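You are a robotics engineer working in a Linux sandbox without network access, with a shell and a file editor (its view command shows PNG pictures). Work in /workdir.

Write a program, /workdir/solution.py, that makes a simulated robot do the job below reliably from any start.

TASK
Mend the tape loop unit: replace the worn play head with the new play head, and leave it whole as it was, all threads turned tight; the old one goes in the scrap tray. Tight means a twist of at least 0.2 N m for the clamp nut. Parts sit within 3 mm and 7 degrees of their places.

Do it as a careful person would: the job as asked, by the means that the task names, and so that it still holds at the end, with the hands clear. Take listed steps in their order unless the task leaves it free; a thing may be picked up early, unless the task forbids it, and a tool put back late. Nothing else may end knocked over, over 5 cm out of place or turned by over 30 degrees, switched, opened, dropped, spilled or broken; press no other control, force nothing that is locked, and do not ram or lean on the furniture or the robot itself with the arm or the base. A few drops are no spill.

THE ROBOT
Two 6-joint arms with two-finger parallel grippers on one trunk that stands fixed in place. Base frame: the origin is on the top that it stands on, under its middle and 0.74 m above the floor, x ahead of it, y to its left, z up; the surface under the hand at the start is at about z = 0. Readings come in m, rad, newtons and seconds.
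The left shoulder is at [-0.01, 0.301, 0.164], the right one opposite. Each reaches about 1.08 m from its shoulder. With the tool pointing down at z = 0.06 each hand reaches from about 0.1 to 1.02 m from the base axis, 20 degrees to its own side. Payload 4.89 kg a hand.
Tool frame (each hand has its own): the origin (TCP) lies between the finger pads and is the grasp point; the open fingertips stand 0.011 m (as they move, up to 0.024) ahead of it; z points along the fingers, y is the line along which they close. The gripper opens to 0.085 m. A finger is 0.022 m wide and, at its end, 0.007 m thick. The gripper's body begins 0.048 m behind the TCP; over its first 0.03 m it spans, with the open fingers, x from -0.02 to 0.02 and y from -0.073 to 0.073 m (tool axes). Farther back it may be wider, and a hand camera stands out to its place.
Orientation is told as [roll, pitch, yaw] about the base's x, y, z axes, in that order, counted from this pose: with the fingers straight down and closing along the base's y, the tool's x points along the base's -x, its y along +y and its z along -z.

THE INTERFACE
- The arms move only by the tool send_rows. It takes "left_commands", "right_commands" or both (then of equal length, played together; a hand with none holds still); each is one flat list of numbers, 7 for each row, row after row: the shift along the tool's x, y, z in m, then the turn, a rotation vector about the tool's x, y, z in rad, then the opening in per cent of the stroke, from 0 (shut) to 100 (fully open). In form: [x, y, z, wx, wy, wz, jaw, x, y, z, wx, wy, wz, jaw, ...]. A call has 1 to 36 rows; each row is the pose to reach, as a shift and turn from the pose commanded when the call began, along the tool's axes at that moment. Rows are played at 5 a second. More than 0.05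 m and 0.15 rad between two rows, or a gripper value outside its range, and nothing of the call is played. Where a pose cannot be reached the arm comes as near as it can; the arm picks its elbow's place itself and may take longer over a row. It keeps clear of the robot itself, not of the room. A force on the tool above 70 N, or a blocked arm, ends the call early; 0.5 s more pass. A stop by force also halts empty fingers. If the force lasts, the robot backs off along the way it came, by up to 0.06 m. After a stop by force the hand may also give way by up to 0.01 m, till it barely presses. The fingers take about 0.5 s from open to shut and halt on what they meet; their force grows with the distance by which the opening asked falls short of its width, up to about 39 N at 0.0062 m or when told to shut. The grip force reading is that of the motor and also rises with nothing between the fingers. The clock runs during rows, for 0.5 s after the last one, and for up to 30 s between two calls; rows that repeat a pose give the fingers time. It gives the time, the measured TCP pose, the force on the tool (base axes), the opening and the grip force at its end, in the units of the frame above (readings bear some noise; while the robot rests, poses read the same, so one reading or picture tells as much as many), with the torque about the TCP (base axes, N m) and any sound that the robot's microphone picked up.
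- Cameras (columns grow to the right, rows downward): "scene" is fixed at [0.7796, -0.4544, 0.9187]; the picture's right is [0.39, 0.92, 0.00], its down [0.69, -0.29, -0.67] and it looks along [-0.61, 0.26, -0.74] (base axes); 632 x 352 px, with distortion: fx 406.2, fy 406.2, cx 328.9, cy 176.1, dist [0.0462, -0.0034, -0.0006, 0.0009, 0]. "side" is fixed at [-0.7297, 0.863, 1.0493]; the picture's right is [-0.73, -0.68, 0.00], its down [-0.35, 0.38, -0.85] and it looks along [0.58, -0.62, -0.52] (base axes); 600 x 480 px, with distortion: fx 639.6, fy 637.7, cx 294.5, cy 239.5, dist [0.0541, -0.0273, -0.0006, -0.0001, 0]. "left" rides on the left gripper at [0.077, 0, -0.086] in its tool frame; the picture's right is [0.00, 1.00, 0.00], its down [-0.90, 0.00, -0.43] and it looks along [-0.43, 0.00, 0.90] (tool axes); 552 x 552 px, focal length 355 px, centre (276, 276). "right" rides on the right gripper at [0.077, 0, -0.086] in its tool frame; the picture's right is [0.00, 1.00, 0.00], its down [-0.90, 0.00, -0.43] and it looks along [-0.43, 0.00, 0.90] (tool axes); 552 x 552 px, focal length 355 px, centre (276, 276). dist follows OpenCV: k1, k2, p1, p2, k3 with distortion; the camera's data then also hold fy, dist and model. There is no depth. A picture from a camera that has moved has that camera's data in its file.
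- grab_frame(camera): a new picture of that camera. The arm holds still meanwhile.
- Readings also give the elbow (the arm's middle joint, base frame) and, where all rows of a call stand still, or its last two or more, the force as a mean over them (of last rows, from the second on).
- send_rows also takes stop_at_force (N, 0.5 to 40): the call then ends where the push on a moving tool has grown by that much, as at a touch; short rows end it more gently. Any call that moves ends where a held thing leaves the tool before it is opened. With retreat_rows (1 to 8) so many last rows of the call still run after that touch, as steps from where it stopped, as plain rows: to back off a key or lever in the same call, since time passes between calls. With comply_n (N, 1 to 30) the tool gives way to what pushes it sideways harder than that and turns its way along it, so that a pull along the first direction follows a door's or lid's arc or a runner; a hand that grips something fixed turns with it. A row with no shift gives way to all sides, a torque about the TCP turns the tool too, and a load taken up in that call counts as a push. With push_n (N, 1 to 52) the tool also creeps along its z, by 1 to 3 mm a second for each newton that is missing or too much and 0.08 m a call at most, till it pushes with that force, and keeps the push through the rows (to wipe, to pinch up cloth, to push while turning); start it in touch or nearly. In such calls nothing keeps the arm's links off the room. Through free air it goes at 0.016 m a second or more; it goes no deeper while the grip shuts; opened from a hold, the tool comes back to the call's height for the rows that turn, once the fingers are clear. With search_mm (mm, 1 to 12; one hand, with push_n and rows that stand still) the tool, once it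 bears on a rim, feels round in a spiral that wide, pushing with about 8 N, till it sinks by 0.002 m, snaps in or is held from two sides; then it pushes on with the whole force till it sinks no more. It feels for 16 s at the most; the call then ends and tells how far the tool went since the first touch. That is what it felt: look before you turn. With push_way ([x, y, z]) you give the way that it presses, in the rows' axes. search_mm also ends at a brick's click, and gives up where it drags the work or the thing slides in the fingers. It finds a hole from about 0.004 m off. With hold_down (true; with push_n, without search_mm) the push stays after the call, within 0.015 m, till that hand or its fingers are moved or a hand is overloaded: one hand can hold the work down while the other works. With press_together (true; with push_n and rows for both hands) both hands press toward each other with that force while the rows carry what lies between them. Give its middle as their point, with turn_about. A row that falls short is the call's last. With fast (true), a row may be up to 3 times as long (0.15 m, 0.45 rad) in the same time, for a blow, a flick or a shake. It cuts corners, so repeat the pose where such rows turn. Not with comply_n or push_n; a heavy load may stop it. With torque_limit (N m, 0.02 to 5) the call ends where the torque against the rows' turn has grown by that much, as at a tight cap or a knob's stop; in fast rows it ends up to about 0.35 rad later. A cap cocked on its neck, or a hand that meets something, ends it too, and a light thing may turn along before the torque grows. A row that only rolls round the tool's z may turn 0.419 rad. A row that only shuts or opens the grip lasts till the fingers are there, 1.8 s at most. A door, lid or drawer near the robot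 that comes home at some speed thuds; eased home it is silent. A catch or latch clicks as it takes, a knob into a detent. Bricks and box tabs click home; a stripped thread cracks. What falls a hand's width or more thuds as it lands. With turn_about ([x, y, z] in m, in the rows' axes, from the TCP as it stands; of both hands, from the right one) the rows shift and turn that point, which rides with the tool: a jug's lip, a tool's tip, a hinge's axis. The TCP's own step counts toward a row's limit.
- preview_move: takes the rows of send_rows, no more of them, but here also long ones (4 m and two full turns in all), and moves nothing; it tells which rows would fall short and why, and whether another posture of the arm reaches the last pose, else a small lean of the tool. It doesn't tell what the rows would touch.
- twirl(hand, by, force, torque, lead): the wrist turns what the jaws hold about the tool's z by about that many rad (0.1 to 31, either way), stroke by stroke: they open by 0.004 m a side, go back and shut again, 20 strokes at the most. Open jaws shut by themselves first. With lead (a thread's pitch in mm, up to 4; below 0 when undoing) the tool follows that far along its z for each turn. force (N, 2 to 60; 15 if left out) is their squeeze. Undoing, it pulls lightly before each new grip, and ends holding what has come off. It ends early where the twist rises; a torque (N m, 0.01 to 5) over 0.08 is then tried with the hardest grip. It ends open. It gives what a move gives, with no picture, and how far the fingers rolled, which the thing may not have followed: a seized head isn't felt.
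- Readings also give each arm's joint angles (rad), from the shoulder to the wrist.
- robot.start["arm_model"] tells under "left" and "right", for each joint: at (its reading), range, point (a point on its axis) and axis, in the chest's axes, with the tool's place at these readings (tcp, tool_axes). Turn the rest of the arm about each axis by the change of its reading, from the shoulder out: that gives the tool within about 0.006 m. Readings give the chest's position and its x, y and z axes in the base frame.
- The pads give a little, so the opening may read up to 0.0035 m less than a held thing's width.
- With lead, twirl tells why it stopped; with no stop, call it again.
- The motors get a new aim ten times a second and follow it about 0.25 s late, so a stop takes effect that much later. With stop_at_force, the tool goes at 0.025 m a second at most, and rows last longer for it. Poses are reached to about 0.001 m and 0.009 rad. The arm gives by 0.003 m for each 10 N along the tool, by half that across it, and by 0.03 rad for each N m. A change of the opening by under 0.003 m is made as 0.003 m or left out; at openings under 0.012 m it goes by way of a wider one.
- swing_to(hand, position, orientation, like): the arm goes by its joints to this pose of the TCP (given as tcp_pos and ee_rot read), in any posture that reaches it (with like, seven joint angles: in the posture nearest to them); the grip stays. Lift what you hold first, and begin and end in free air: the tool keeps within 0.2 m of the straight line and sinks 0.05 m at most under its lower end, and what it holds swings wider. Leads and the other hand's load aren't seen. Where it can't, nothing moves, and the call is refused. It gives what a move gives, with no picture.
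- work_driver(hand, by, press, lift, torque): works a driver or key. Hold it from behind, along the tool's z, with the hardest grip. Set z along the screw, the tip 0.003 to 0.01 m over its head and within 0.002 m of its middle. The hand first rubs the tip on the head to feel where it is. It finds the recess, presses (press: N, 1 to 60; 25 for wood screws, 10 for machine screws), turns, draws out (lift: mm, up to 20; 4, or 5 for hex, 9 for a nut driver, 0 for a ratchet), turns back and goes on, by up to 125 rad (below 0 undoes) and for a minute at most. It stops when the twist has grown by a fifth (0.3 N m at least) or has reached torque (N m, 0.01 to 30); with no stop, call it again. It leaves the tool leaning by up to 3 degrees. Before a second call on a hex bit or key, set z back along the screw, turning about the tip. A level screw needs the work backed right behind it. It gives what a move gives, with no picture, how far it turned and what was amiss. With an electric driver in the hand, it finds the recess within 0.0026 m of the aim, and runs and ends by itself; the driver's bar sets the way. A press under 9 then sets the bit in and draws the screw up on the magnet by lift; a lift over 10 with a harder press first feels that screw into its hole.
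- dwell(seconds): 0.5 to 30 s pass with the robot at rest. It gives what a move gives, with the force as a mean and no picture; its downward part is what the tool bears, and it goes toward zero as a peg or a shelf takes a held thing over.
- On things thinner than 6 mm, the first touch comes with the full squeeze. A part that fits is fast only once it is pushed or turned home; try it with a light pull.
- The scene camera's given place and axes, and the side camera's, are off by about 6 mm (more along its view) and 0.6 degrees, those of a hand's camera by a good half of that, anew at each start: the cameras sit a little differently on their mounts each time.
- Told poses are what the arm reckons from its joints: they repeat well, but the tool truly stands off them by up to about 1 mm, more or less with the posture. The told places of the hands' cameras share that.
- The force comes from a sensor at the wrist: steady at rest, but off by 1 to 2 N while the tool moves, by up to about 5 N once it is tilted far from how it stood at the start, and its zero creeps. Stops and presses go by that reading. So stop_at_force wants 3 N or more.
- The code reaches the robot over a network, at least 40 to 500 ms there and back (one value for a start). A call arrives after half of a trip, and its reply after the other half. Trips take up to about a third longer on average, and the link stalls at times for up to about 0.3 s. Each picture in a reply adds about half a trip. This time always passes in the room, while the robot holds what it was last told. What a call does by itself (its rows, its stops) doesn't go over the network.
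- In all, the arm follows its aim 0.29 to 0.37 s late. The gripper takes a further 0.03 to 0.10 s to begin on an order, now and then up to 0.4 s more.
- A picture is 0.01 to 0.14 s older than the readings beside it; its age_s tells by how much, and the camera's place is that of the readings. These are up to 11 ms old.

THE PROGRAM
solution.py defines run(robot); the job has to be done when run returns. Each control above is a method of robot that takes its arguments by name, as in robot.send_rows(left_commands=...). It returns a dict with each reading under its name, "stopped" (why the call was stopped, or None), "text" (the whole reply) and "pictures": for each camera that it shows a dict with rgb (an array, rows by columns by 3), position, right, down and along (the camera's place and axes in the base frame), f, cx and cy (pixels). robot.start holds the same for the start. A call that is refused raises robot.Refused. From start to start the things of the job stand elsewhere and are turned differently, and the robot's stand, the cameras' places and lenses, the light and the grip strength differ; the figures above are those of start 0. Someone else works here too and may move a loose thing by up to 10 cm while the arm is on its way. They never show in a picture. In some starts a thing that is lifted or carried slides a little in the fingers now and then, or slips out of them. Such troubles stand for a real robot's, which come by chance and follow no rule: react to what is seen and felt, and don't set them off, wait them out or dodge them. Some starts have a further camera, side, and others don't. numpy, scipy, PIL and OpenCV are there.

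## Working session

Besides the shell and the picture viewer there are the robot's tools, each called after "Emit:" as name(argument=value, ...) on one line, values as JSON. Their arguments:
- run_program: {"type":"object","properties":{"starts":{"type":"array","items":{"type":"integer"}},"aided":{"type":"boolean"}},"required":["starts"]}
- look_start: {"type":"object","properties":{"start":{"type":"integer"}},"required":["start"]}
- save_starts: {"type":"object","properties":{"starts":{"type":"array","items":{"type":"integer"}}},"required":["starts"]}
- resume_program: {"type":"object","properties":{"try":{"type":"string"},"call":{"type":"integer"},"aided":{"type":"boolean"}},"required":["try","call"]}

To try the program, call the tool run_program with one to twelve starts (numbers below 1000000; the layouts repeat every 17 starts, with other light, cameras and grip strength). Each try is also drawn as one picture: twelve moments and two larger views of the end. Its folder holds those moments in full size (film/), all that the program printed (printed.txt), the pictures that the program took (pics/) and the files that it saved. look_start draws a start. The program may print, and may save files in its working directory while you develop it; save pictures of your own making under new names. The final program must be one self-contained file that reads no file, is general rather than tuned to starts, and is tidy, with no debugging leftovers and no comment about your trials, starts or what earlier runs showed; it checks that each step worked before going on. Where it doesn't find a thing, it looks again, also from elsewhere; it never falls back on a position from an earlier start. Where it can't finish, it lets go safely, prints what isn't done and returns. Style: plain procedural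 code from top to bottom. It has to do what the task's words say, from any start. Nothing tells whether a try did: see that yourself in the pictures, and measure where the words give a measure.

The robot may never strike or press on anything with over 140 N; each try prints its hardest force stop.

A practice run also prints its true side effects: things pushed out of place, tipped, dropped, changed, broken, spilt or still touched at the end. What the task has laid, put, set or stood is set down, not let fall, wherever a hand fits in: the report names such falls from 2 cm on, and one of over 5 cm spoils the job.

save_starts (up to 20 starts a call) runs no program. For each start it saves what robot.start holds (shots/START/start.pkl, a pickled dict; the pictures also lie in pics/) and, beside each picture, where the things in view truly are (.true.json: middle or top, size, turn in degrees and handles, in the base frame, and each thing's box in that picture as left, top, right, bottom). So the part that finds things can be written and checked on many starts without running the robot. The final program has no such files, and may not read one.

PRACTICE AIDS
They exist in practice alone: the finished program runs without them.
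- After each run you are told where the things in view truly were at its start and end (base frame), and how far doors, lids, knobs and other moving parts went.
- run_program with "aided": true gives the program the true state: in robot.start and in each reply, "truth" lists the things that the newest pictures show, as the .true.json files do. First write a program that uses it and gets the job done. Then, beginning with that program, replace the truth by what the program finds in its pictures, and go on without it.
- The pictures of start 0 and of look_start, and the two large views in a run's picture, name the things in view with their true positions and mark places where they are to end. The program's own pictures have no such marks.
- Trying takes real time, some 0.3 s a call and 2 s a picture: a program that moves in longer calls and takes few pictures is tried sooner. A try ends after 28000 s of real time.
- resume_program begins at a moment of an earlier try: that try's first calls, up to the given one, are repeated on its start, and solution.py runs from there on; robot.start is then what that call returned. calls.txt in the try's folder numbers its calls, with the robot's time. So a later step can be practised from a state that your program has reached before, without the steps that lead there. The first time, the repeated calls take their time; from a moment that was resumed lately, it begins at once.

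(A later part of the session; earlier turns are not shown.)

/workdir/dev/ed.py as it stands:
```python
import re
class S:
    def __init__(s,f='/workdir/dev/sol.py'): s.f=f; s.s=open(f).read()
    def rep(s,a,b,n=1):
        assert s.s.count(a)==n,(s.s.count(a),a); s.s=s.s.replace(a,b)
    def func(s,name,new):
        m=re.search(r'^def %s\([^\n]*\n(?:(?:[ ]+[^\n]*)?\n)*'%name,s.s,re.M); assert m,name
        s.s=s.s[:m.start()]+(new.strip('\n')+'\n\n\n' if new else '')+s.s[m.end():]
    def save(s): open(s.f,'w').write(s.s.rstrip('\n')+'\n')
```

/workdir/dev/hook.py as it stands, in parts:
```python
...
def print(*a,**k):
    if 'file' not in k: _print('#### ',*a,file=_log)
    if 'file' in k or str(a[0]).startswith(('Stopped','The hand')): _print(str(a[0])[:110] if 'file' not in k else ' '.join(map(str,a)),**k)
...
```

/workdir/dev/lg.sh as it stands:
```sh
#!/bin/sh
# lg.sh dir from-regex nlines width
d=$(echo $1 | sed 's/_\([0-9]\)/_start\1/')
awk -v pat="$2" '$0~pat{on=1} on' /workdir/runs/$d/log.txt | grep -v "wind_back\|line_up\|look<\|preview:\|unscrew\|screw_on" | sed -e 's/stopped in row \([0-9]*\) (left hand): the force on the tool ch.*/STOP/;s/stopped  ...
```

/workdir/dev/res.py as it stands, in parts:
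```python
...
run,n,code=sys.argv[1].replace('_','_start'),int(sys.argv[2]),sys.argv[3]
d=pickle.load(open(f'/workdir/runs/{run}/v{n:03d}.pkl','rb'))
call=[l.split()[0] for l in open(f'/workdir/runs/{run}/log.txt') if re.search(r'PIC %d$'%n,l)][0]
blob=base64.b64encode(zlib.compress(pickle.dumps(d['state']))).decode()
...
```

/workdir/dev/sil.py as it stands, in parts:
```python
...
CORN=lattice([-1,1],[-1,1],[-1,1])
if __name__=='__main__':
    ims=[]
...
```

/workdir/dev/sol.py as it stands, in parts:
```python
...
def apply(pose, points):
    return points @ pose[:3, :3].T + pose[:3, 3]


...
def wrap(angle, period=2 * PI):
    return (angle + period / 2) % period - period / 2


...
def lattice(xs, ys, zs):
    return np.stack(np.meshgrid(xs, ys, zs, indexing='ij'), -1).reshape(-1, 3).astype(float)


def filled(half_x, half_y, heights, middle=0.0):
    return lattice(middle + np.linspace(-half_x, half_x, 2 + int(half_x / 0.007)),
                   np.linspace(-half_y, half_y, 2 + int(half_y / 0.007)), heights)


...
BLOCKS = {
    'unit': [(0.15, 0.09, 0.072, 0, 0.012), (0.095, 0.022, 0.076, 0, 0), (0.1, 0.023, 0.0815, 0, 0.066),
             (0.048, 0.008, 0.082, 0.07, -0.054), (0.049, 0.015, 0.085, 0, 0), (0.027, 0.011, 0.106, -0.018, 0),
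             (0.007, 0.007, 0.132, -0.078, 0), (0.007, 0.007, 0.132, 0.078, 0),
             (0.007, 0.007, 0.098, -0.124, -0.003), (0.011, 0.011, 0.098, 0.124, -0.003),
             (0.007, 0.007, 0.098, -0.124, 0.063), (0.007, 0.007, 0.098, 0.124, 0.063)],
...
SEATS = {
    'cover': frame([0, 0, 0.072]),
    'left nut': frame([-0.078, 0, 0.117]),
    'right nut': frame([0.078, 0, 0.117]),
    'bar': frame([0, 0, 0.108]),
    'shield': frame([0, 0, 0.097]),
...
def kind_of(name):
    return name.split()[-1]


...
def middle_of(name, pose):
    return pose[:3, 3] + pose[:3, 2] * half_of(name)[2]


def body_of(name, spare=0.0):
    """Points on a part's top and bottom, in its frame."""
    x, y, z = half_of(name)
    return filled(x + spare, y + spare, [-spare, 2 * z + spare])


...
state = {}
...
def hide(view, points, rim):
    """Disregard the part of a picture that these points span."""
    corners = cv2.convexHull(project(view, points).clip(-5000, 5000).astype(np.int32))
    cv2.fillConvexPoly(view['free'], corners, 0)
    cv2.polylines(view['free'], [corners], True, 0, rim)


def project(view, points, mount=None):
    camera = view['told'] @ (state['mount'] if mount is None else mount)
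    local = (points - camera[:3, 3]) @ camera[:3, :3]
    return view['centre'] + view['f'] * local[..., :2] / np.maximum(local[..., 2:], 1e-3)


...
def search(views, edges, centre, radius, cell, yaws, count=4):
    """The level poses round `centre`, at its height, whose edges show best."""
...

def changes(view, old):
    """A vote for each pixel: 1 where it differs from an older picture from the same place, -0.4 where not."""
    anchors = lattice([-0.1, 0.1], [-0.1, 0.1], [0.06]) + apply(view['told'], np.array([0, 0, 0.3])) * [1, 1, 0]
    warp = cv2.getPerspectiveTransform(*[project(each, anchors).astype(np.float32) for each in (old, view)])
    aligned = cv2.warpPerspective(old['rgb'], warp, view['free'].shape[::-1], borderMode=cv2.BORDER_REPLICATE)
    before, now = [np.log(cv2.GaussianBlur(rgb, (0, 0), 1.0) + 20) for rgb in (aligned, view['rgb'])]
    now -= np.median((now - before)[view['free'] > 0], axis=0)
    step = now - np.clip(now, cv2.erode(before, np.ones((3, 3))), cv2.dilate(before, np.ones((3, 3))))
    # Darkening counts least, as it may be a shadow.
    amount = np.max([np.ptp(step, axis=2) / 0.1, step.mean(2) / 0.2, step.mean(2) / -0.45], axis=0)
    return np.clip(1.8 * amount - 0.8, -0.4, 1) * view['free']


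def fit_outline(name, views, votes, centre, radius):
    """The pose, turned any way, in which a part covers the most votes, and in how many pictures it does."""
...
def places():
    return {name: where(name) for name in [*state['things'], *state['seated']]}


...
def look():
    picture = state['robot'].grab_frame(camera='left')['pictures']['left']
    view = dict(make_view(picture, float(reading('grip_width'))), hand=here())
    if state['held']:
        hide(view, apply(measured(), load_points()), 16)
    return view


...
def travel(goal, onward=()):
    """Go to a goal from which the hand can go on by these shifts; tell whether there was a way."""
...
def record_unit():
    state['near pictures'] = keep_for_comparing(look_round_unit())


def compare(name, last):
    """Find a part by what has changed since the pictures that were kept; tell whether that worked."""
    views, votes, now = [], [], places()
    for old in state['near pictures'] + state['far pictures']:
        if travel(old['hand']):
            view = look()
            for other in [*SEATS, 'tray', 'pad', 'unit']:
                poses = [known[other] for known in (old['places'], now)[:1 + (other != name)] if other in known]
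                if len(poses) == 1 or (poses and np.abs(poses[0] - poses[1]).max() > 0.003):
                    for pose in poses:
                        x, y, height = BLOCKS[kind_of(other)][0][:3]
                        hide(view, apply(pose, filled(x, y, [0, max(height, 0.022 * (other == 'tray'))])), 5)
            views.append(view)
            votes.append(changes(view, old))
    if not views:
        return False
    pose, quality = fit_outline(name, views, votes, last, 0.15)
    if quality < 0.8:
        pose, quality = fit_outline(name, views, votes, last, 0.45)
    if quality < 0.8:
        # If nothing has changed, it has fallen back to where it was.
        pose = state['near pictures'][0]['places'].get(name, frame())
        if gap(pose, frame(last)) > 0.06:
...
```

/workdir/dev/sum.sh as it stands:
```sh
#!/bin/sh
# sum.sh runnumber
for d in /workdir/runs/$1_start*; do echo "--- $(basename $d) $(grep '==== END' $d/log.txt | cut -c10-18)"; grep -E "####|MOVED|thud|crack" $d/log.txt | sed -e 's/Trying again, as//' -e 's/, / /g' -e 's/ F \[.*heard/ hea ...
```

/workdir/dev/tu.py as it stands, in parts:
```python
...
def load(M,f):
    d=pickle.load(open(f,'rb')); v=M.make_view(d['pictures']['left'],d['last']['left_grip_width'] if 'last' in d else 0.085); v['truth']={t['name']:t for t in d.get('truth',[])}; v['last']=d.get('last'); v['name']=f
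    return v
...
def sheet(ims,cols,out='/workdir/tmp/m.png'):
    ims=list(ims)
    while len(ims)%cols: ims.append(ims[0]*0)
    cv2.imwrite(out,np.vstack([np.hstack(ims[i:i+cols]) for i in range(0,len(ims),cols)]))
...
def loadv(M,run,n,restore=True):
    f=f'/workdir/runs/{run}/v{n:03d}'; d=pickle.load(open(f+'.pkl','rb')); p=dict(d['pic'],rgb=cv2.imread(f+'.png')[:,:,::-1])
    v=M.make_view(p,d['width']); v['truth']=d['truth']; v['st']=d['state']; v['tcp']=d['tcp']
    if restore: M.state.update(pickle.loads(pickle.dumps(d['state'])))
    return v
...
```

Emit:
run_program(starts=[0,4,7,11], aided=true)

```text
start 0: the program ran to its end; ended at 789 s after 444 calls; force stops 0; side effects: none; picture: runs/022_start0/film.png
truly, at the start (base frame, m): tape loop unit middle [0.196, -0.108, 0.066], turned -86.0 degrees; new play head middle [0.16, 0.183, 0.011], turned -86.0 degrees; head cover middle [0.184, -0.109, 0.105], turned -86.0 degrees; echo scrap top [0.24, -0.363, 0.004], turned -89.0 degrees; echo leaflet middle [0.463, -0.039, 0.133], turned -94.0 degrees; red kids t-shirt middle [0.452, -0.618, 0.044], its own corners (two of the hem, then the upper outer ends) [[0.446, -0.558, 0.01], [0.46, -0.619, 0.006], [0.349, -0.661, 0.005], [0.534, -0.571, 0.005]], the middle of its top edge [0.422, -0.663, 0.009], 16% lying open; merch bin middle [0.44, -0.613, 0.043], turned -90.0 degrees
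truly, at the end (base frame, m): tape loop unit middle [0.196, -0.108, 0.066], turned -86.0 degrees; erase head middle [0.181, -0.073, 0.091], turned -86.0 degrees; record head middle [0.184, -0.109, 0.091], turned -86.0 degrees; new play head middle [0.153, 0.171, 0.009], turned 179.0 degrees; head shield middle [0.25, -0.105, 0.087], turned -86.0 degrees; clamp bar middle [0.32, 0.114, 0.005], turned -90.0 degrees; clamp nut middle [0.246, -0.026, 0.088], turned -89.0 degrees; clamp nut middle [0.256, -0.182, 0.088], turned -20.0 degrees; head cover middle [0.381, 0.28, 0.033], turned 0.0 degrees; worn play head middle [0.239, -0.362, 0.019], turned -89.0 degrees; echo scrap top [0.24, -0.363, 0.004], turned -89.0 degrees; purple mini lead middle [0.395, 0.407, 0.011]; red mini lead middle [0.395, 0.439, 0.011]; purple mini plug middle [0.242, 0.407, 0.014], turned 90.0 degrees; green mini lead middle [0.395, 0.471, 0.011]; left lead board middle [0.395, 0.455, 0.004], turned -90.0 degrees
Stopped, as the fingers did not close on the new head, time after time. Not done: fit the new head; fit the sh

start 4: the program ran to its end; ended at 1390 s after 732 calls; force stops 0; side effects: none; picture: runs/022_start4/film.png
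truly, at the start (base frame, m): tape loop unit middle [0.218, 0.125, 0.066], turned -86.0 degrees; new play head middle [0.273, 0.374, 0.015], turned -28.0 degrees; head cover middle [0.206, 0.124, 0.105], turned -86.0 degrees; echo scrap top [0.242, -0.211, 0.004], turned -59.0 degrees; echo leaflet middle [0.492, 0.104, 0.133], turned -96.0 degrees; purple mini lead middle [0.395, 0.607, 0.011]; red mini lead middle [0.395, 0.639, 0.011]; purple mini plug middle [0.549, 0.607, 0.014], turned -90.0 degrees; left lead board middle [0.395, 0.655, 0.004], turned -90.0 degrees; green mini lead middle [0.395, 0.671, 0.011]; red mini plug middle [0.549, 0.639, 0.014], turned -90.0 degrees; green mini plug middle [0.549, 0.671, 0.014], turned -90.0 degrees; orange mini lead middle [0.395, 0.703, 0.011]; orange mini plug middle [0.549, 0.703, 0.014], turned -90.0 degrees; orange mini plug middle [0.242, 0.703, 0.014], turned 90.0 degrees; spare head pad middle [0.225, 0.393, 0.006], turned -93.0 degrees
truly, at the end (base frame, m): tape loop unit middle [0.218, 0.125, 0.066], turned -86.0 degrees; new play head middle [0.209, 0.088, 0.091], turned -86.0 degrees; head shield middle [0.206, 0.123, 0.103], turned 94.0 degrees; clamp bar middle [0.206, 0.124, 0.113], turned -86.0 degrees; clamp nut middle [0.2, 0.202, 0.124], turned 155.0 degrees; clamp nut middle [0.212, 0.047, 0.124], turned -22.0 degrees; head cover middle [0.455, 0.445, 0.033], turned 0.0 degrees; worn play head middle [0.241, -0.21, 0.019], turned -149.0 degrees; echo scrap top [0.242, -0.211, 0.004], turned -59.0 degrees; echo leaflet middle [0.492, 0.104, 0.133], turned -96.0 degrees; spare head pad middle [0.225, 0.393, 0.006], turned -93.0 degrees
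Stopped, as the unit was not where it had been, time after time. Not done: fit the cover.

start 7: the program ran to its end; ended at 899 s after 474 calls; force stops 0; side effects: none; picture: runs/022_start7/film.png
truly, at the start (base frame, m): tape loop unit middle [0.172, 0.089, 0.066], turned -83.0 degrees; new play head middle [0.273, 0.403, 0.009], turned 65.0 degrees; head cover middle [0.16, 0.088, 0.105], turned -83.0 degrees; echo scrap top [0.233, -0.19, 0.004], turned -75.0 degrees; echo leaflet middle [0.464, 0.057, 0.133], turned -80.0 degrees
truly, at the end (base frame, m): tape loop unit middle [0.172, 0.09, 0.066], turned -83.0 degrees; new play head middle [0.164, 0.053, 0.091], turned -84.0 degrees; head cover middle [0.16, 0.088, 0.105], turned -83.0 degrees; worn play head middle [0.232, -0.191, 0.019], turned -74.0 degrees; echo scrap top [0.233, -0.19, 0.004], turned -75.0 degrees; spare head pad middle [0.215, 0.413, 0.006], turned -105.0 degrees; echo leaflet middle [0.464, 0.057, 0.133], turned -80.0 degrees

start 11: the program ran to its end; ended at 1241 s after 638 calls; force stops 0; side effects: none; picture: runs/022_start11/film.png
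truly, at the start (base frame, m): tape loop unit middle [0.198, 0.034, 0.066], turned -89.0 degrees; new play head middle [0.29, 0.335, 0.011], turned 82.0 degrees; head cover middle [0.186, 0.033, 0.105], turned -89.0 degrees; echo scrap top [0.243, -0.311, 0.004], turned -115.0 degrees; echo leaflet middle [0.493, -0.051, 0.133], turned -107.0 degrees; red kids t-shirt middle [0.452, -0.518, 0.044], its own corners (two of the hem, then the upper outer ends) [[0.446, -0.458, 0.01], [0.46, -0.519, 0.006], [0.349, -0.561, 0.005], [0.534, -0.471, 0.005]], the middle of its top edge [0.422, -0.563, 0.009], 16% lying open; scrap tray middle [0.243, -0.311, 0.011], turned -115.0 degrees; purple mini plug middle [0.549, 0.507, 0.014], turned -90.0 degrees
truly, at the end (base frame, m): tape loop unit middle [0.198, 0.034, 0.066], turned -89.0 degrees; new play head middle [0.186, -0.003, 0.091], turned -89.0 degrees; head cover middle [0.186, 0.033, 0.105], turned -89.0 degrees; worn play head middle [0.24, -0.31, 0.019], turned -116.0 degrees; echo scrap top [0.243, -0.311, 0.004], turned -115.0 degrees; spare head pad middle [0.229, 0.337, 0.006], turned -96.0 degrees; purple mini lead middle [0.395, 0.507, 0.011]
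```

```bash
cd /workdir; sh dev/sum.sh 022 140 14
```

```text
--- 022_start0 t 788.8 m
      1 ####   the new head slipped out of the fingers.
      5 ####   the fingers did not close on the new head.
      1 ####  Stopped as the fingers did not close on the new head time after time. Not done: fit the new head; fit the shield; fit the bar; fit the
--- 022_start11 t 1241.1 
      1 ####   the left nut slipped out of the fingers.
      2 ####   the fingers did not close on the shield.
      1 ####   the cover did not go into its seat.
--- 022_start4 t 1390.0 
      1 ####   the left nut slipped out of the fingers.
      1 ####   the bar slipped out of the fingers.
      6 ####   the unit was not where it had been.
      1 ####  Stopped as the unit was not where it had been time after time. Not done: fit the cover.
--- 022_start7 t 898.8 m
      1    !!MOVED new play head [0.273 0.403 0.009] 65.0 90 -> [0.269 0.406 0.009] 93.0 90
      1 ####   the left nut slipped out of the fingers.
```

```bash
cd /workdir; sh dev/lg.sh 022_0 "STEP refit new head" 60 190 | grep -v "travel<\|play<travel" | head -60
```

```text
==== STEP refit new head t 442.6
   FIND new head r 0.11 q 1.03 head [155.8 144.5 0] 179 ERR [0.8 0.5] -1 tilt 0 0.0s
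237 t452 grasp<take 11 {saf: 6} [156.3 144.6 41.1] [0 -0.02] F [0 0 0] w 34.4  
238 t453 so<grasp<take 1  [156.2 144.5 41.2] [-0 -0.02] F [-0.5 0 -0.7] w 18  
239 t455 so<ease_grip<take 1  [156.2 144.5 41.2] [-0 -0.02] F [-0.6 0.2 -0.6] w 18 IH [1 -1 -0] y-0 t0 
240 t457 rise<take 3  [156.2 144.5 58.8] [0 -0.02] F [-0.2 0.2 -0.1] w 15.2 IH [3 26 24] y-0 t90 the held thing left the tool; the commanded pose is now the measured one
####  Trying again as the new head slipped out of the fingers.
241 t458 rise 4  [156.2 144.8 94] [0 -0.01] F [-0.1 0.2 -0.5] w 15.2  
   OUTLINE new head r 0.15 q 0.60 [154 169 17] tilt 78 ERR [1 -2 8] tilt 90 3.0s
   OUTLINE new head r 0.45 q 1.34 [424 320 77] tilt 57 ERR [271 149 68] tilt 90 3.1s
   FIND new head r 0.02 q 0.11 head on its side [396.8 301.6 9] 89.9 ERR [258.8 130.6] 0.9 tilt 90 0.2s
278 t521 grasp<take 14 {saf: 6} [424.6 319.5 96.3] [0 -0.07] F [-0.1 0 -0.1] w 38.4  
279 t522 so<grasp<take 1  [424.5 319.4 96.2] [-0 -0.07] F [-0.3 0.2 0] w 0  
280 t523 so<grasp<take 1  [424.5 319.4 96.2] [-0 -0.07] F [-0.3 0.2 0] w 38.8  
####  Trying again as the fingers did not close on the new head.
281 t525 rise 7  [424.3 319.4 161.6] [-0 -0.07] F [-1 -0.4 -0.5] w 38.8  
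   OUTLINE new head r 0.15 q 0.90 [419 320 83] tilt 49 ERR [266 149 74] tilt 90 3.0s
   FIND new head r 0.02 q 0.13 head on its back [394.7 299.9 11] -0.3 ERR [256.7 128.8] 0.7 tilt 90 0.2s
318 t584 grasp<take 13 {saf: 6} [419.6 319.6 104.8] [0 -0.04] F [-0.2 0.1 0.1] w 41.6  
319 t586 so<grasp<take 1  [419.6 319.6 104.8] [0 -0.04] F [-0.5 0 0.1] w 0  
320 t588 so<grasp<take 1  [419.6 319.6 104.8] [0 -0.04] F [-0.4 -0.1 0.2] w 41.2  
####  Trying again as the fingers did not close on the new head.
321 t590 rise 7  [419.2 319.5 167.5] [-0 -0.04] F [-0.3 -0.1 -0.6] w 41.2  
   OUTLINE new head r 0.15 q 0.90 [425 320 84] tilt 51 ERR [272 149 75] tilt 90 2.8s
```

```bash
cd /workdir; sh dev/lg.sh 022_4 "STEP refit cover" 200 190 | grep -v "^[0-9]* t[0-9]* travel<look_round" | head -32; grep -E "FIND|OUTLINE|####" runs/022_start4/log.txt | cut -c1-150 | head -40
```

```text
==== STEP refit cover t 996.4
551 t1000 travel<go_over<approach 14  [515.6 460 110.5] [-0 -1.58] F [-0.8 0.4 -0.5] w 85.3  
   FIND cover r 0.11 q 1.00 cover [515.3 460.1 0] -90.4 ERR [0.3 -0.9] -0.4 tilt 0 0.1s
554 t1005 grasp<take 14 {saf: 6} [515.6 459.5 44.9] [0.01 -1.58] F [-0.2 0.2 0.1] w 82.4  
555 t1007 so<grasp<take 1  [515.5 459.5 45] [0 -1.58] F [-0.2 0.5 0.4] w 52.6  
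556 t1009 so<ease_grip<take 1  [515.4 459.5 45] [0 -1.58] F [-0.3 0 0.7] w 52.6 IH [1 -0 -0] y0 t0 
557 t1011 rise<take 5  [515.5 459.3 69.3] [0 -1.58] F [-0.4 -0.2 -1.2] w 52.6 IH [1 -0 -0] y0 t0 
559 t1019 travel<bring_over<fit_in 36  [314.6 303.5 150.1] [0 -1.52] F [-0.1 0.6 -1.1] w 52.6 IH [1 -1 -0] y0 t0 
560 t1024 travel<bring_over<fit_in 22  [204.9 122.7 200.6] [0 -1.51] F [0 0.6 -1.2] w 52.6 IH [1 0 0] y0 t0 
   FIT check_load q 0.00 [-0 0 0 0 -0 0]
####  Trying again as the unit was not where it had been.
562 t1025 rise<empty_hand 1  [205 122.8 200.6] [0 -1.51] F [0.3 0.7 -1.1] w 52.6 IH [1 0 0] y0 t0 
564 t1034 travel<bring_over<lay_down 36  [339.4 420.1 92.9] [0 -0.88] F [-0.4 -0.5 -0.8] w 52.6 IH [0 0 0] y0 t0 
565 t1039 travel<bring_over<lay_down 19  [455.5 444.9 68.7] [-0 0] F [-0.6 0.1 -0.9] w 52.6 IH [1 0 0] y-0 t0 
567 t1043 lower_onto<lay_down 17 {saf: 4} [455.5 445 44.8] [-0 0] F [0 0.3 0.7] w 52.6 IH [1 0 -1] y-0 t0 STOP
568 t1044 so<release<lay_down 1  [455.5 445 44.8] [-0 0] F [-0.3 0.2 0.7] w 82.4  
569 t1046 rise<release 5  [455.3 444.6 111.6] [0 0] F [-0.3 0.3 -0.8] w 82.4  
   FIND unit r 0.13 q 0.97 unit [206 123.6 0] -86.1 ERR [-0.1 -0.6] -0.1 tilt 0 0.2s
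583 t1069 travel<go_over<approach 26  [454.9 445.1 112.2] [0 -0] F [-0.6 -0.5 0] w 85.3  
   FIND cover r 0.11 q 1.02 cover [454.2 444.4 0] 0 ERR [0.2 -0.6] 0 tilt 0 0.1s
586 t1074 grasp<take 14 {saf: 6} [454.3 444.4 45.2] [-0 0] F [0 0.2 0.1] w 82.4  
587 t1076 so<grasp<take 1  [454.3 444.4 45.4] [-0 0] F [0.3 0.5 -0.8] w 51.8  
588 t1078 so<ease_grip<take 1  [454.3 444.4 45.2] [-0 0] F [0.1 0.2 -0.4] w 51.8 IH [0 -0 -1] y-0 t0 
589 t1080 rise<take 5  [453.9 444.2 69.2] [-0 0] F [0 -0.2 -1.5] w 51.8 IH [-0 -0 -1] y-0 t0 
591 t1088 travel<bring_over<fit_in 36  [296.1 270.5 167.5] [-0 -1.16] F [0.1 0 -1.2] w 51.8 IH [0 0 -0] y0 t0 
592 t1092 travel<bring_over<fit_in 18  [205.6 124.3 201.1] [0 -1.5] F [-0.1 0.3 -1.1] w 51.8 IH [-0 0 0] y0 t0 
   FIT check_load q 0.00 [-0 -0 0 0 -0 -0]
####  Trying again as the unit was not where it had been.
594 t1093 rise<empty_hand 1  [205.6 124.3 201.9] [0 -1.5] F [-0.2 0.3 -0.9] w 51.8 IH [-0 0 0] y0 t0 
596 t1103 travel<bring_over<lay_down 36  [340.1 419.7 93.9] [0 -0.88] F [-0.5 -0.4 -0.2] w 51.8 IH [0 0 0] y0 t1 
597 t1107 travel<bring_over<lay_down 19  [456 443.8 69.3] [0 -0] F [-0.9 -0.4 -0.9] w 51.8 IH [-0 0 0] y0 t0 
599 t1111 lower_onto<lay_down 17 {saf: 4} [456 445.2 45.5] [-0 -0] F [-0.1 0 1.9] w 51.8 IH [-0 -0 -0] y0 t0 STOP
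   FIND unit r 0.45 q 0.64 unit [204.3, 128.2, 0.0] -85.6 ERR [-1.8, 4.2] 0.4 tilt 0 0.4s
   FIND leaflet r 0.45 q 0.81 leaflet [496.7, 107.7, 0.0] -95.8  0.5s
   FIND tray r 0.5 q 0.86 tray [241.3, -211.4, 0.0] 30.9 ERR [-0.7, -0.4] -0.1 tilt 0 0.6s
   FIND pad r 0.5 q 0.95 pad [224.8, 393.2, 0.0] 86.7 ERR [-0.2, 0.2] -0.3 tilt 0 2.1s
   FIND new head r 0.15 q 0.92 head [272.6, 374.3, 0.0] 61.9 ERR [-0.4, 0.3] -0.1 tilt 0 1.0s
   FIND new head r 0.13 q 0.98 head [273.0, 373.8, 0.0] 61.9 ERR [0.0, -0.2] -0.1 tilt 0 0.5s
   FIND new head r 0.11 q 1.03 head [273.3, 373.9, 0.0] 62.0 ERR [0.3, -0.1] 0.0 tilt 0 0.0s
   FIND new head r 0.13 q 0.98 head [379.5, 444.2, 0.0] 89.1 ERR [-0.5, -0.8] -0.9 tilt 0 0.4s
   FIND new head r 0.11 q 0.90 head [379.8, 444.0, 0.0] 89.4 ERR [-0.2, -1.0] -0.6 tilt 0 0.0s
   FIND unit r 0.11 q 0.93 unit [206.3, 123.7, 0.0] -86.1 ERR [0.3, -0.5] -0.1 tilt 0 0.1s
   FIND unit r 0.11 q 0.99 unit [205.8, 123.7, 0.0] -86.1 ERR [-0.2, -0.5] -0.1 tilt 0 0.1s
####  Trying again, as the left nut slipped out of the fingers.
   OUTLINE left nut r 0.15 q 0.08 [202.0, 202.0, 133.0] tilt 85  2.6s
   OUTLINE left nut r 0.45 q 0.62 [546.0, 320.0, 103.0] tilt 87  2.0s
   FIND unit r 0.11 q 1.00 unit [205.7, 123.9, 0.0] -86.1 ERR [-0.3, -0.3] -0.1 tilt 0 0.1s
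   FIND unit r 0.11 q 0.98 unit [206.5, 123.9, 0.0] -86.1 ERR [0.5, -0.3] -0.1 tilt 0 0.1s
   FIND unit r 0.11 q 0.97 unit [206.1, 123.9, 0.0] -86.0 ERR [0.1, -0.2] -0.0 tilt 0 0.1s
   FIND unit r 0.11 q 0.95 unit [206.3, 123.9, 0.0] -86.0 ERR [0.2, -0.3] -0.0 tilt 0 0.1s
   FIND unit r 0.11 q 0.75 unit [206.1, 123.8, 0.0] -86.0 ERR [0.0, -0.4] -0.0 tilt 0 0.1s
   FIND tray r 0.11 q 0.82 tray [240.0, -209.4, 0.0] 31.0 ERR [-2.0, 1.6] 0.0 tilt 0 0.1s
   FIND new head r 0.11 q 0.97 head [380.2, 444.3, 0.0] 90.4 ERR [0.2, -0.7] 0.4 tilt 0 0.0s
   FIND unit r 0.11 q 0.96 unit [205.7, 123.2, 0.0] -86.1 ERR [-0.4, -1.0] -0.1 tilt 0 0.1s
   FIND shield r 0.11 q 0.80 shield [221.0, 96.0, 81.5] -86.1 ERR [-51.0, -33.0] -1.1 tilt 0 0.1s
   FIND shield r 0.13 q 0.73 shield [145.7, 210.0, 72.0] -86.4 ERR [-126.3, 81.0] -1.4 tilt 0 0.7s
   FIND shield r 0.13 q 0.45 shield [150.6, 39.5, 81.5] -86.2 ERR [-121.4, -89.5] -1.2 tilt 0 0.7s
   OUTLINE shield r 0.15 q 2.76 [271.0, 129.0, 88.0] tilt 1  3.6s
   FIND shield r 0.02 q 0.44 shield [270.9, 128.4, 81.5] 95.8 ERR [-1.1, -0.6] 0.8 tilt 0 0.1s
   FIND shield r 0.13 q 0.99 shield [394.4, -245.9, 0.0] -90.4 ERR [-0.6, -0.9] -0.4 tilt 0 0.5s
   FIND shield r 0.11 q 0.81 shield [394.7, -244.8, 0.0] -90.6 ERR [-0.3, 0.2] -0.6 tilt 0 0.1s
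   FIND unit r 0.11 q 0.87 unit [206.0, 123.7, 0.0] -86.1 ERR [-0.0, -0.5] -0.1 tilt 0 0.1s
   FIND bar r 0.11 q 1.03 bar [364.6, 504.2, 0.0] -0.4 ERR [-0.4, -0.8] -0.4 tilt 0 0.1s
####  Trying again, as the bar slipped out of the fingers.
   OUTLINE bar r 0.15 q 1.52 [360.0, 488.0, 16.0] tilt 41  3.1s
   FIND bar r 0.02 q 1.00 bar [357.1, 491.7, 0.0] -22.3 ERR [0.1, -0.3] -0.3 tilt 0 0.1s
   FIND bar r 0.11 q 1.03 bar [357.3, 492.0, 0.0] -22.3 ERR [0.3, 0.0] -0.3 tilt 0 0.1s
   FIND unit r 0.11 q 0.89 unit [206.1, 123.6, 0.0] -86.0 ERR [0.1, -0.6] -0.0 tilt 0 0.1s
   FIND right nut r 0.11 q 0.63 nut [277.3, 50.9, 81.5] -114.9 ERR [-0.7, -0.1] 17.1 tilt 0 0.0s
   FIND unit r 0.11 q 0.98 unit [206.6, 123.6, 0.0] -86.1 ERR [0.6, -0.6] -0.1 tilt 0 0.1s
   FIND left nut r 0.11 q 0.64 nut [265.5, 206.0, 81.5] 44.8 ERR [-0.5, 0.0] 18.8 tilt 0 0.0s
   FIND unit r 0.11 q 1.03 unit [205.6, 123.5, 0.0] -86.1 ERR [-0.4, -0.7] -0.1 tilt 0 0.1s
```

```bash
cd /workdir/dev; grep -n "PIC" ../runs/022_start4/log.txt | grep -E "check_load|confirm" | tr '\n' ';' | cut -c1-900; echo; grep -B1 "FIND shield r 0.11" ../runs/022_start{4,7,11}/log.txt | cut -c1-140
```

```text
52:52 look<look<confirm PIC 11;70:72 look<look<confirm PIC 14;74:75 look<look<confirm PIC 15;99:103 look<look<confirm PIC 20;153:162 look<look<confirm PIC 29;169:178 look<look<confirm PIC 30;210:219 look<look<confirm PIC 31;226:235 look<look<confirm PIC 32;250:262 look<look<confirm PIC 37;259:271 look<look<confirm PIC 38;267:278 look<look<confirm PIC 39;276:287 look<look<check_load PIC 40;287:297 look<look<confirm PIC 41;291:300 look<look<confirm PIC 42;357:381 look<look<confirm PIC 60;366:390 look<look<check_load PIC 61;375:398 look<look<confirm PIC 62;379:401 look<look<confirm PIC 63;414:445 look<look<confirm PIC 75;423:454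 look<look<check_load PIC 76;432:462 look<look<confirm PIC 77;436:465 look<look<confirm PIC 78;444:473 look<look<check_load PIC 79;479:507 look<look<confirm PIC 80;483:510 look<look<confirm PIC 81;491:518 look<look<check_load PIC 82;523:549 look<look<confirm PIC 83;5

../runs/022_start4/log.txt-300 look<look<confirm PIC 42
../runs/022_start4/log.txt:   FIND shield r 0.11 q 0.80 shield [221.0, 96.0, 81.5] -86.1 ERR [-51.0, -33.0] -1.1 tilt 0 0.1s
--
../runs/022_start4/log.txt-381 look<look<confirm PIC 60
../runs/022_start4/log.txt:   FIND shield r 0.11 q 0.81 shield [394.7, -244.8, 0.0] -90.6 ERR [-0.3, 0.2] -0.6 tilt 0 0.1s
--
../runs/022_start7/log.txt-284 look<look<confirm PIC 42
../runs/022_start7/log.txt:   FIND shield r 0.11 q 0.79 shield [176.5, 61.3, 81.5] -83.0 ERR [-49.5, -34.7] -0.0 tilt 0 0.1s
--
../runs/022_start11/log.txt-278 look<look<confirm PIC 42
../runs/022_start11/log.txt:   FIND shield r 0.11 q 0.76 shield [199.9, 4.8, 81.5] -89.0 ERR [-51.1, -30.2] -0.0 tilt 0 0.1s
--
../runs/022_start11/log.txt-287 look<look<confirm PIC 45
../runs/022_start11/log.txt:   FIND shield r 0.11 q 0.57 shield [131.3, 15.8, 72.0] -89.0 ERR [-119.7, -19.2] 0.0 tilt 0 0.1s
--
../runs/022_start11/log.txt-342 look<look<confirm PIC 61
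../runs/022_start11/log.txt:   FIND shield r 0.11 q 0.80 shield [199.7, 4.6, 81.5] 91.1 ERR [-51.3, -30.4] 0.1 tilt 0 0.1s
--
../runs/022_start11/log.txt-351 look<look<confirm PIC 64
../runs/022_start11/log.txt:   FIND shield r 0.11 q 0.57 shield [131.3, 15.9, 72.0] 91.1 ERR [-119.7, -19.1] 0.1 tilt 0 0.1s
--
../runs/022_start11/log.txt-393 look<look<confirm PIC 78
../runs/022_start11/log.txt:   FIND shield r 0.11 q 0.81 shield [199.7, 4.7, 81.5] -88.9 ERR [-51.3, -30.3] 0.1 tilt 0 0.1s
--
../runs/022_start11/log.txt-402 look<look<confirm PIC 81
../runs/022_start11/log.txt:   FIND shield r 0.11 q 0.51 shield [129.0, 127.2, 72.0] -89.1 ERR [-122.0, 92.2] -0.1 tilt 0 0.1s
--
../runs/022_start11/log.txt-449 look<look<confirm PIC 95
../runs/022_start11/log.txt:   FIND shield r 0.11 q 0.68 shield [251.6, 34.7, 81.5] -88.9 ERR [0.6, -0.3] 0.1 tilt 0 0.1s
```

```bash
cd /workdir/dev; cat sh1.py; SZ=400 C=3 python3 sh1.py 022_4:42,45,85 022_7:42 022_11:42,95
```

```text
# sh1.py run:n run:n ... -> sheet of raw pictures
from tu import *
ims=[]
size=int(os.environ.get('SZ',400))
for a in sys.argv[1:]:
    r,ns=a.split(':'); r=r.replace('_','_start')
    for n in ns.split(','):
        im=cv2.imread(f'/workdir/runs/{r}/v{int(n):03d}.png'); im=np.ascontiguousarray((255*(im[::-1,::-1]/255)**.7).astype(np.uint8)); im=cv2.resize(im,(size,size),interpolation=cv2.INTER_AREA)
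        cv2.putText(im,f'{r} {n}',(3,14),0,.45,(255,255,0),1); ims.append(im)
sheet(ims,int(os.environ.get('C',4)))
```

View /workdir/tmp/m.png

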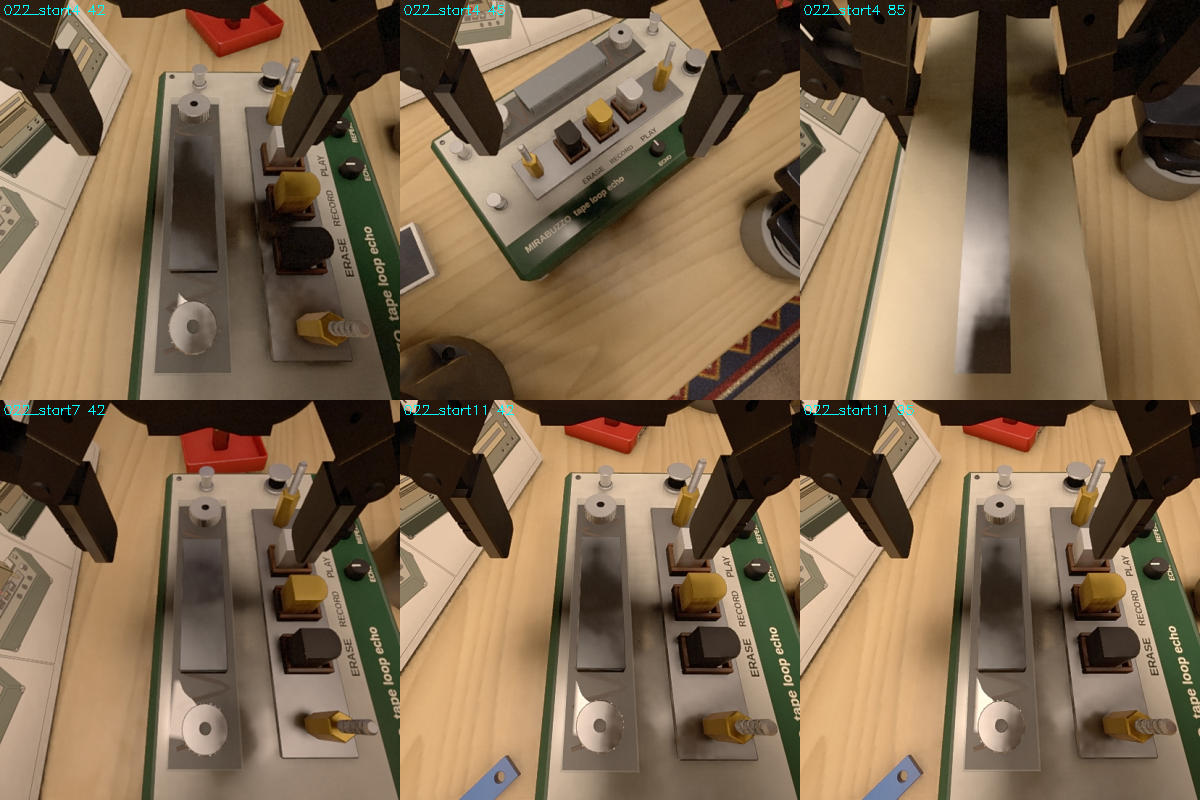

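```bash
cd /workdir/dev; cat > t16.py <<'EOF'
# t16.py run:k [...]  replay the k-th compare of a run; SHOW=1 draws
from tu import *
import sol as M, re
from sol import *
def compares(run):
    out=[]; cur=[]
    for l in open(f'/workdir/runs/{run}/log.txt'):
        m=re.search(r'look<look<compare PIC (\d+)',l)
        if m: cur.append(int(m[1]))
        elif l.startswith('   OUTLINE') and cur: out.append((l[11:].split(' r 0')[0],cur)); cur=[]
    return out
def load_compare(run,k):
    name,pics=compares(run)[k]
    d=pickle.load(open(f'/workdir/runs/{run}/v{pics[0]:03d}.pkl','rb'))
    refs=d['refs']['near pictures']+d['refs']['far pictures']; pairs=[]
    for n in pics:
        h=pickle.load(open(f'/workdir/runs/{run}/v{n:03d}.pkl','rb'))['hand']
        r=min(refs,key=lambda r:np.linalg.norm(np.r_[r[2][:3]-h[:3],.1*wrap(r[2][3]-h[3])]))
        pairs.append((dict(loadv(M,run,r[0]),places=r[1]),loadv(M,run,n)))
    state['random']=np.random.default_rng(0)
    return name,pairs
TN={'cover':'head cover','nut':'clamp nut','bar':'clamp bar','shield':'head shield'}
def truth(name,views,c):
    tn=TN.get(kind_of(name),name.replace('head','play head'))
    tr=[x for v in views for x in v['truth'] if x['name']==tn]
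    return min(tr,key=lambda x:np.linalg.norm(x['centre']-c)) if tr else None
if __name__=='__main__':
  ims=[]
  for a in sys.argv[1:]:
    run,k=a.split(':'); run=run.replace('_','_start')
    for k in (range(len(compares(run))) if k=='*' else [int(k)]):
        name,pairs=load_compare(run,k); views=[v for _,v in pairs]; last=state['things'][name][:3,3]*[1,1,0]
        votes=[changes(v,o,name) for o,v in pairs]; txt=f'{run[:3]}_{run[9:]}:{k} {name}'
        for r in (.15,.45)[:1+int(os.environ.get('WIDE',1))]:
            pose,q=fit_outline(name,views,votes,last,r); c=middle_of(name,pose); t=truth(name,views,c)
            txt+=' | q %.2f tilt %.0f %s %s'%(q,np.degrees(np.arccos(abs(pose[2,2]))),t and ((c-t['centre'])*1000).round(),t and t['tilt'])
            if r==.15: p0=pose
        print(txt)
        for v,w in zip(views,votes):
            im=np.ascontiguousarray((255*(v['rgb'][:,:,::-1]/255)**.7*(.5+.5*v['free'][...,None])).astype(np.uint8))
            cs,_=cv2.findContours((w>.3).astype(np.uint8),cv2.RETR_LIST,cv2.CHAIN_APPROX_SIMPLE); cv2.drawContours(im,cs,-1,(0,255,0),1)
            for p,col in ((p0,(0,0,255)),(pose,(255,0,0)))[::-1]: cv2.polylines(im,[cv2.convexHull(project(v,apply(p,body_of(name))).clip(-3000,3000).astype(np.int32))],True,col,2)
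            ims.append(cv2.resize(im[::-1,::-1],(300,300),interpolation=cv2.INTER_AREA))
  if ims: sheet(ims[:16],4)
EOF
cat > e19.py <<'EOF'
from ed import *
s=S()
s.rep("""    views, votes, now = [], [], places()
    for old in state['near pictures'] + state['far pictures']:
        if travel(old['hand']):
            view = look()
            for other in [*SEATS, 'tray', 'pad', 'unit']:
                poses = [known[other] for known in (old['places'], now)[:1 + (other != name)] if other in known]
                if len(poses) == 1 or (poses and np.abs(poses[0] - poses[1]).max() > 0.003):
                    for pose in poses:
                        x, y, height = BLOCKS[kind_of(other)][0][:3]
                        hide(view, apply(pose, filled(x, y, [0, max(height, 0.022 * (other == 'tray'))])), 5)
            views.append(view)
            votes.append(changes(view, old))
""","""    views, votes = [], []
    for old in state['near pictures'] + state['far pictures']:
        if travel(old['hand']):
            views.append(look())
            votes.append(changes(views[-1], old, name))
""")
s.rep('''def changes(view, old):
    """A vote for each pixel: 1 where it differs from an older picture from the same place, -0.4 where not."""
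''','''def changes(view, old, name):
    """A vote for each pixel: 1 where it differs from an older picture from the same place, -0.4 where not.

    Things that are known to have moved don't count, nor does the old place of the part that is sought.
    """
    for other in [*SEATS, 'tray', 'pad']:
        poses = [known[other] for known in (old['places'], places())[:1 + (other != name)] if other in known]
        if len(poses) == 1 or (poses and np.abs(poses[0] - poses[1]).max() > 0.004):
            x, y, height = np.max(BLOCKS[kind_of(other)], 0)[:3]
            for pose in poses:
                hide(view, apply(pose, lattice([-x, x], [-y, y], [0, height])), 5)
''')
s.save()
EOF
python3 e19.py; python3 t16.py 022_0:0 022_4:0
```

```text
022_0:0 new head | q 0.61 tilt 87 [-1. -3.  4.] 90 | q 1.33 tilt 53 [287. 149.  69.] 90
022_4:0 left nut | q 0.08 tilt 77 [ 1. -0.  0.] 0 | q 0.59 tilt 86 [347. 117. -25.] 0
```

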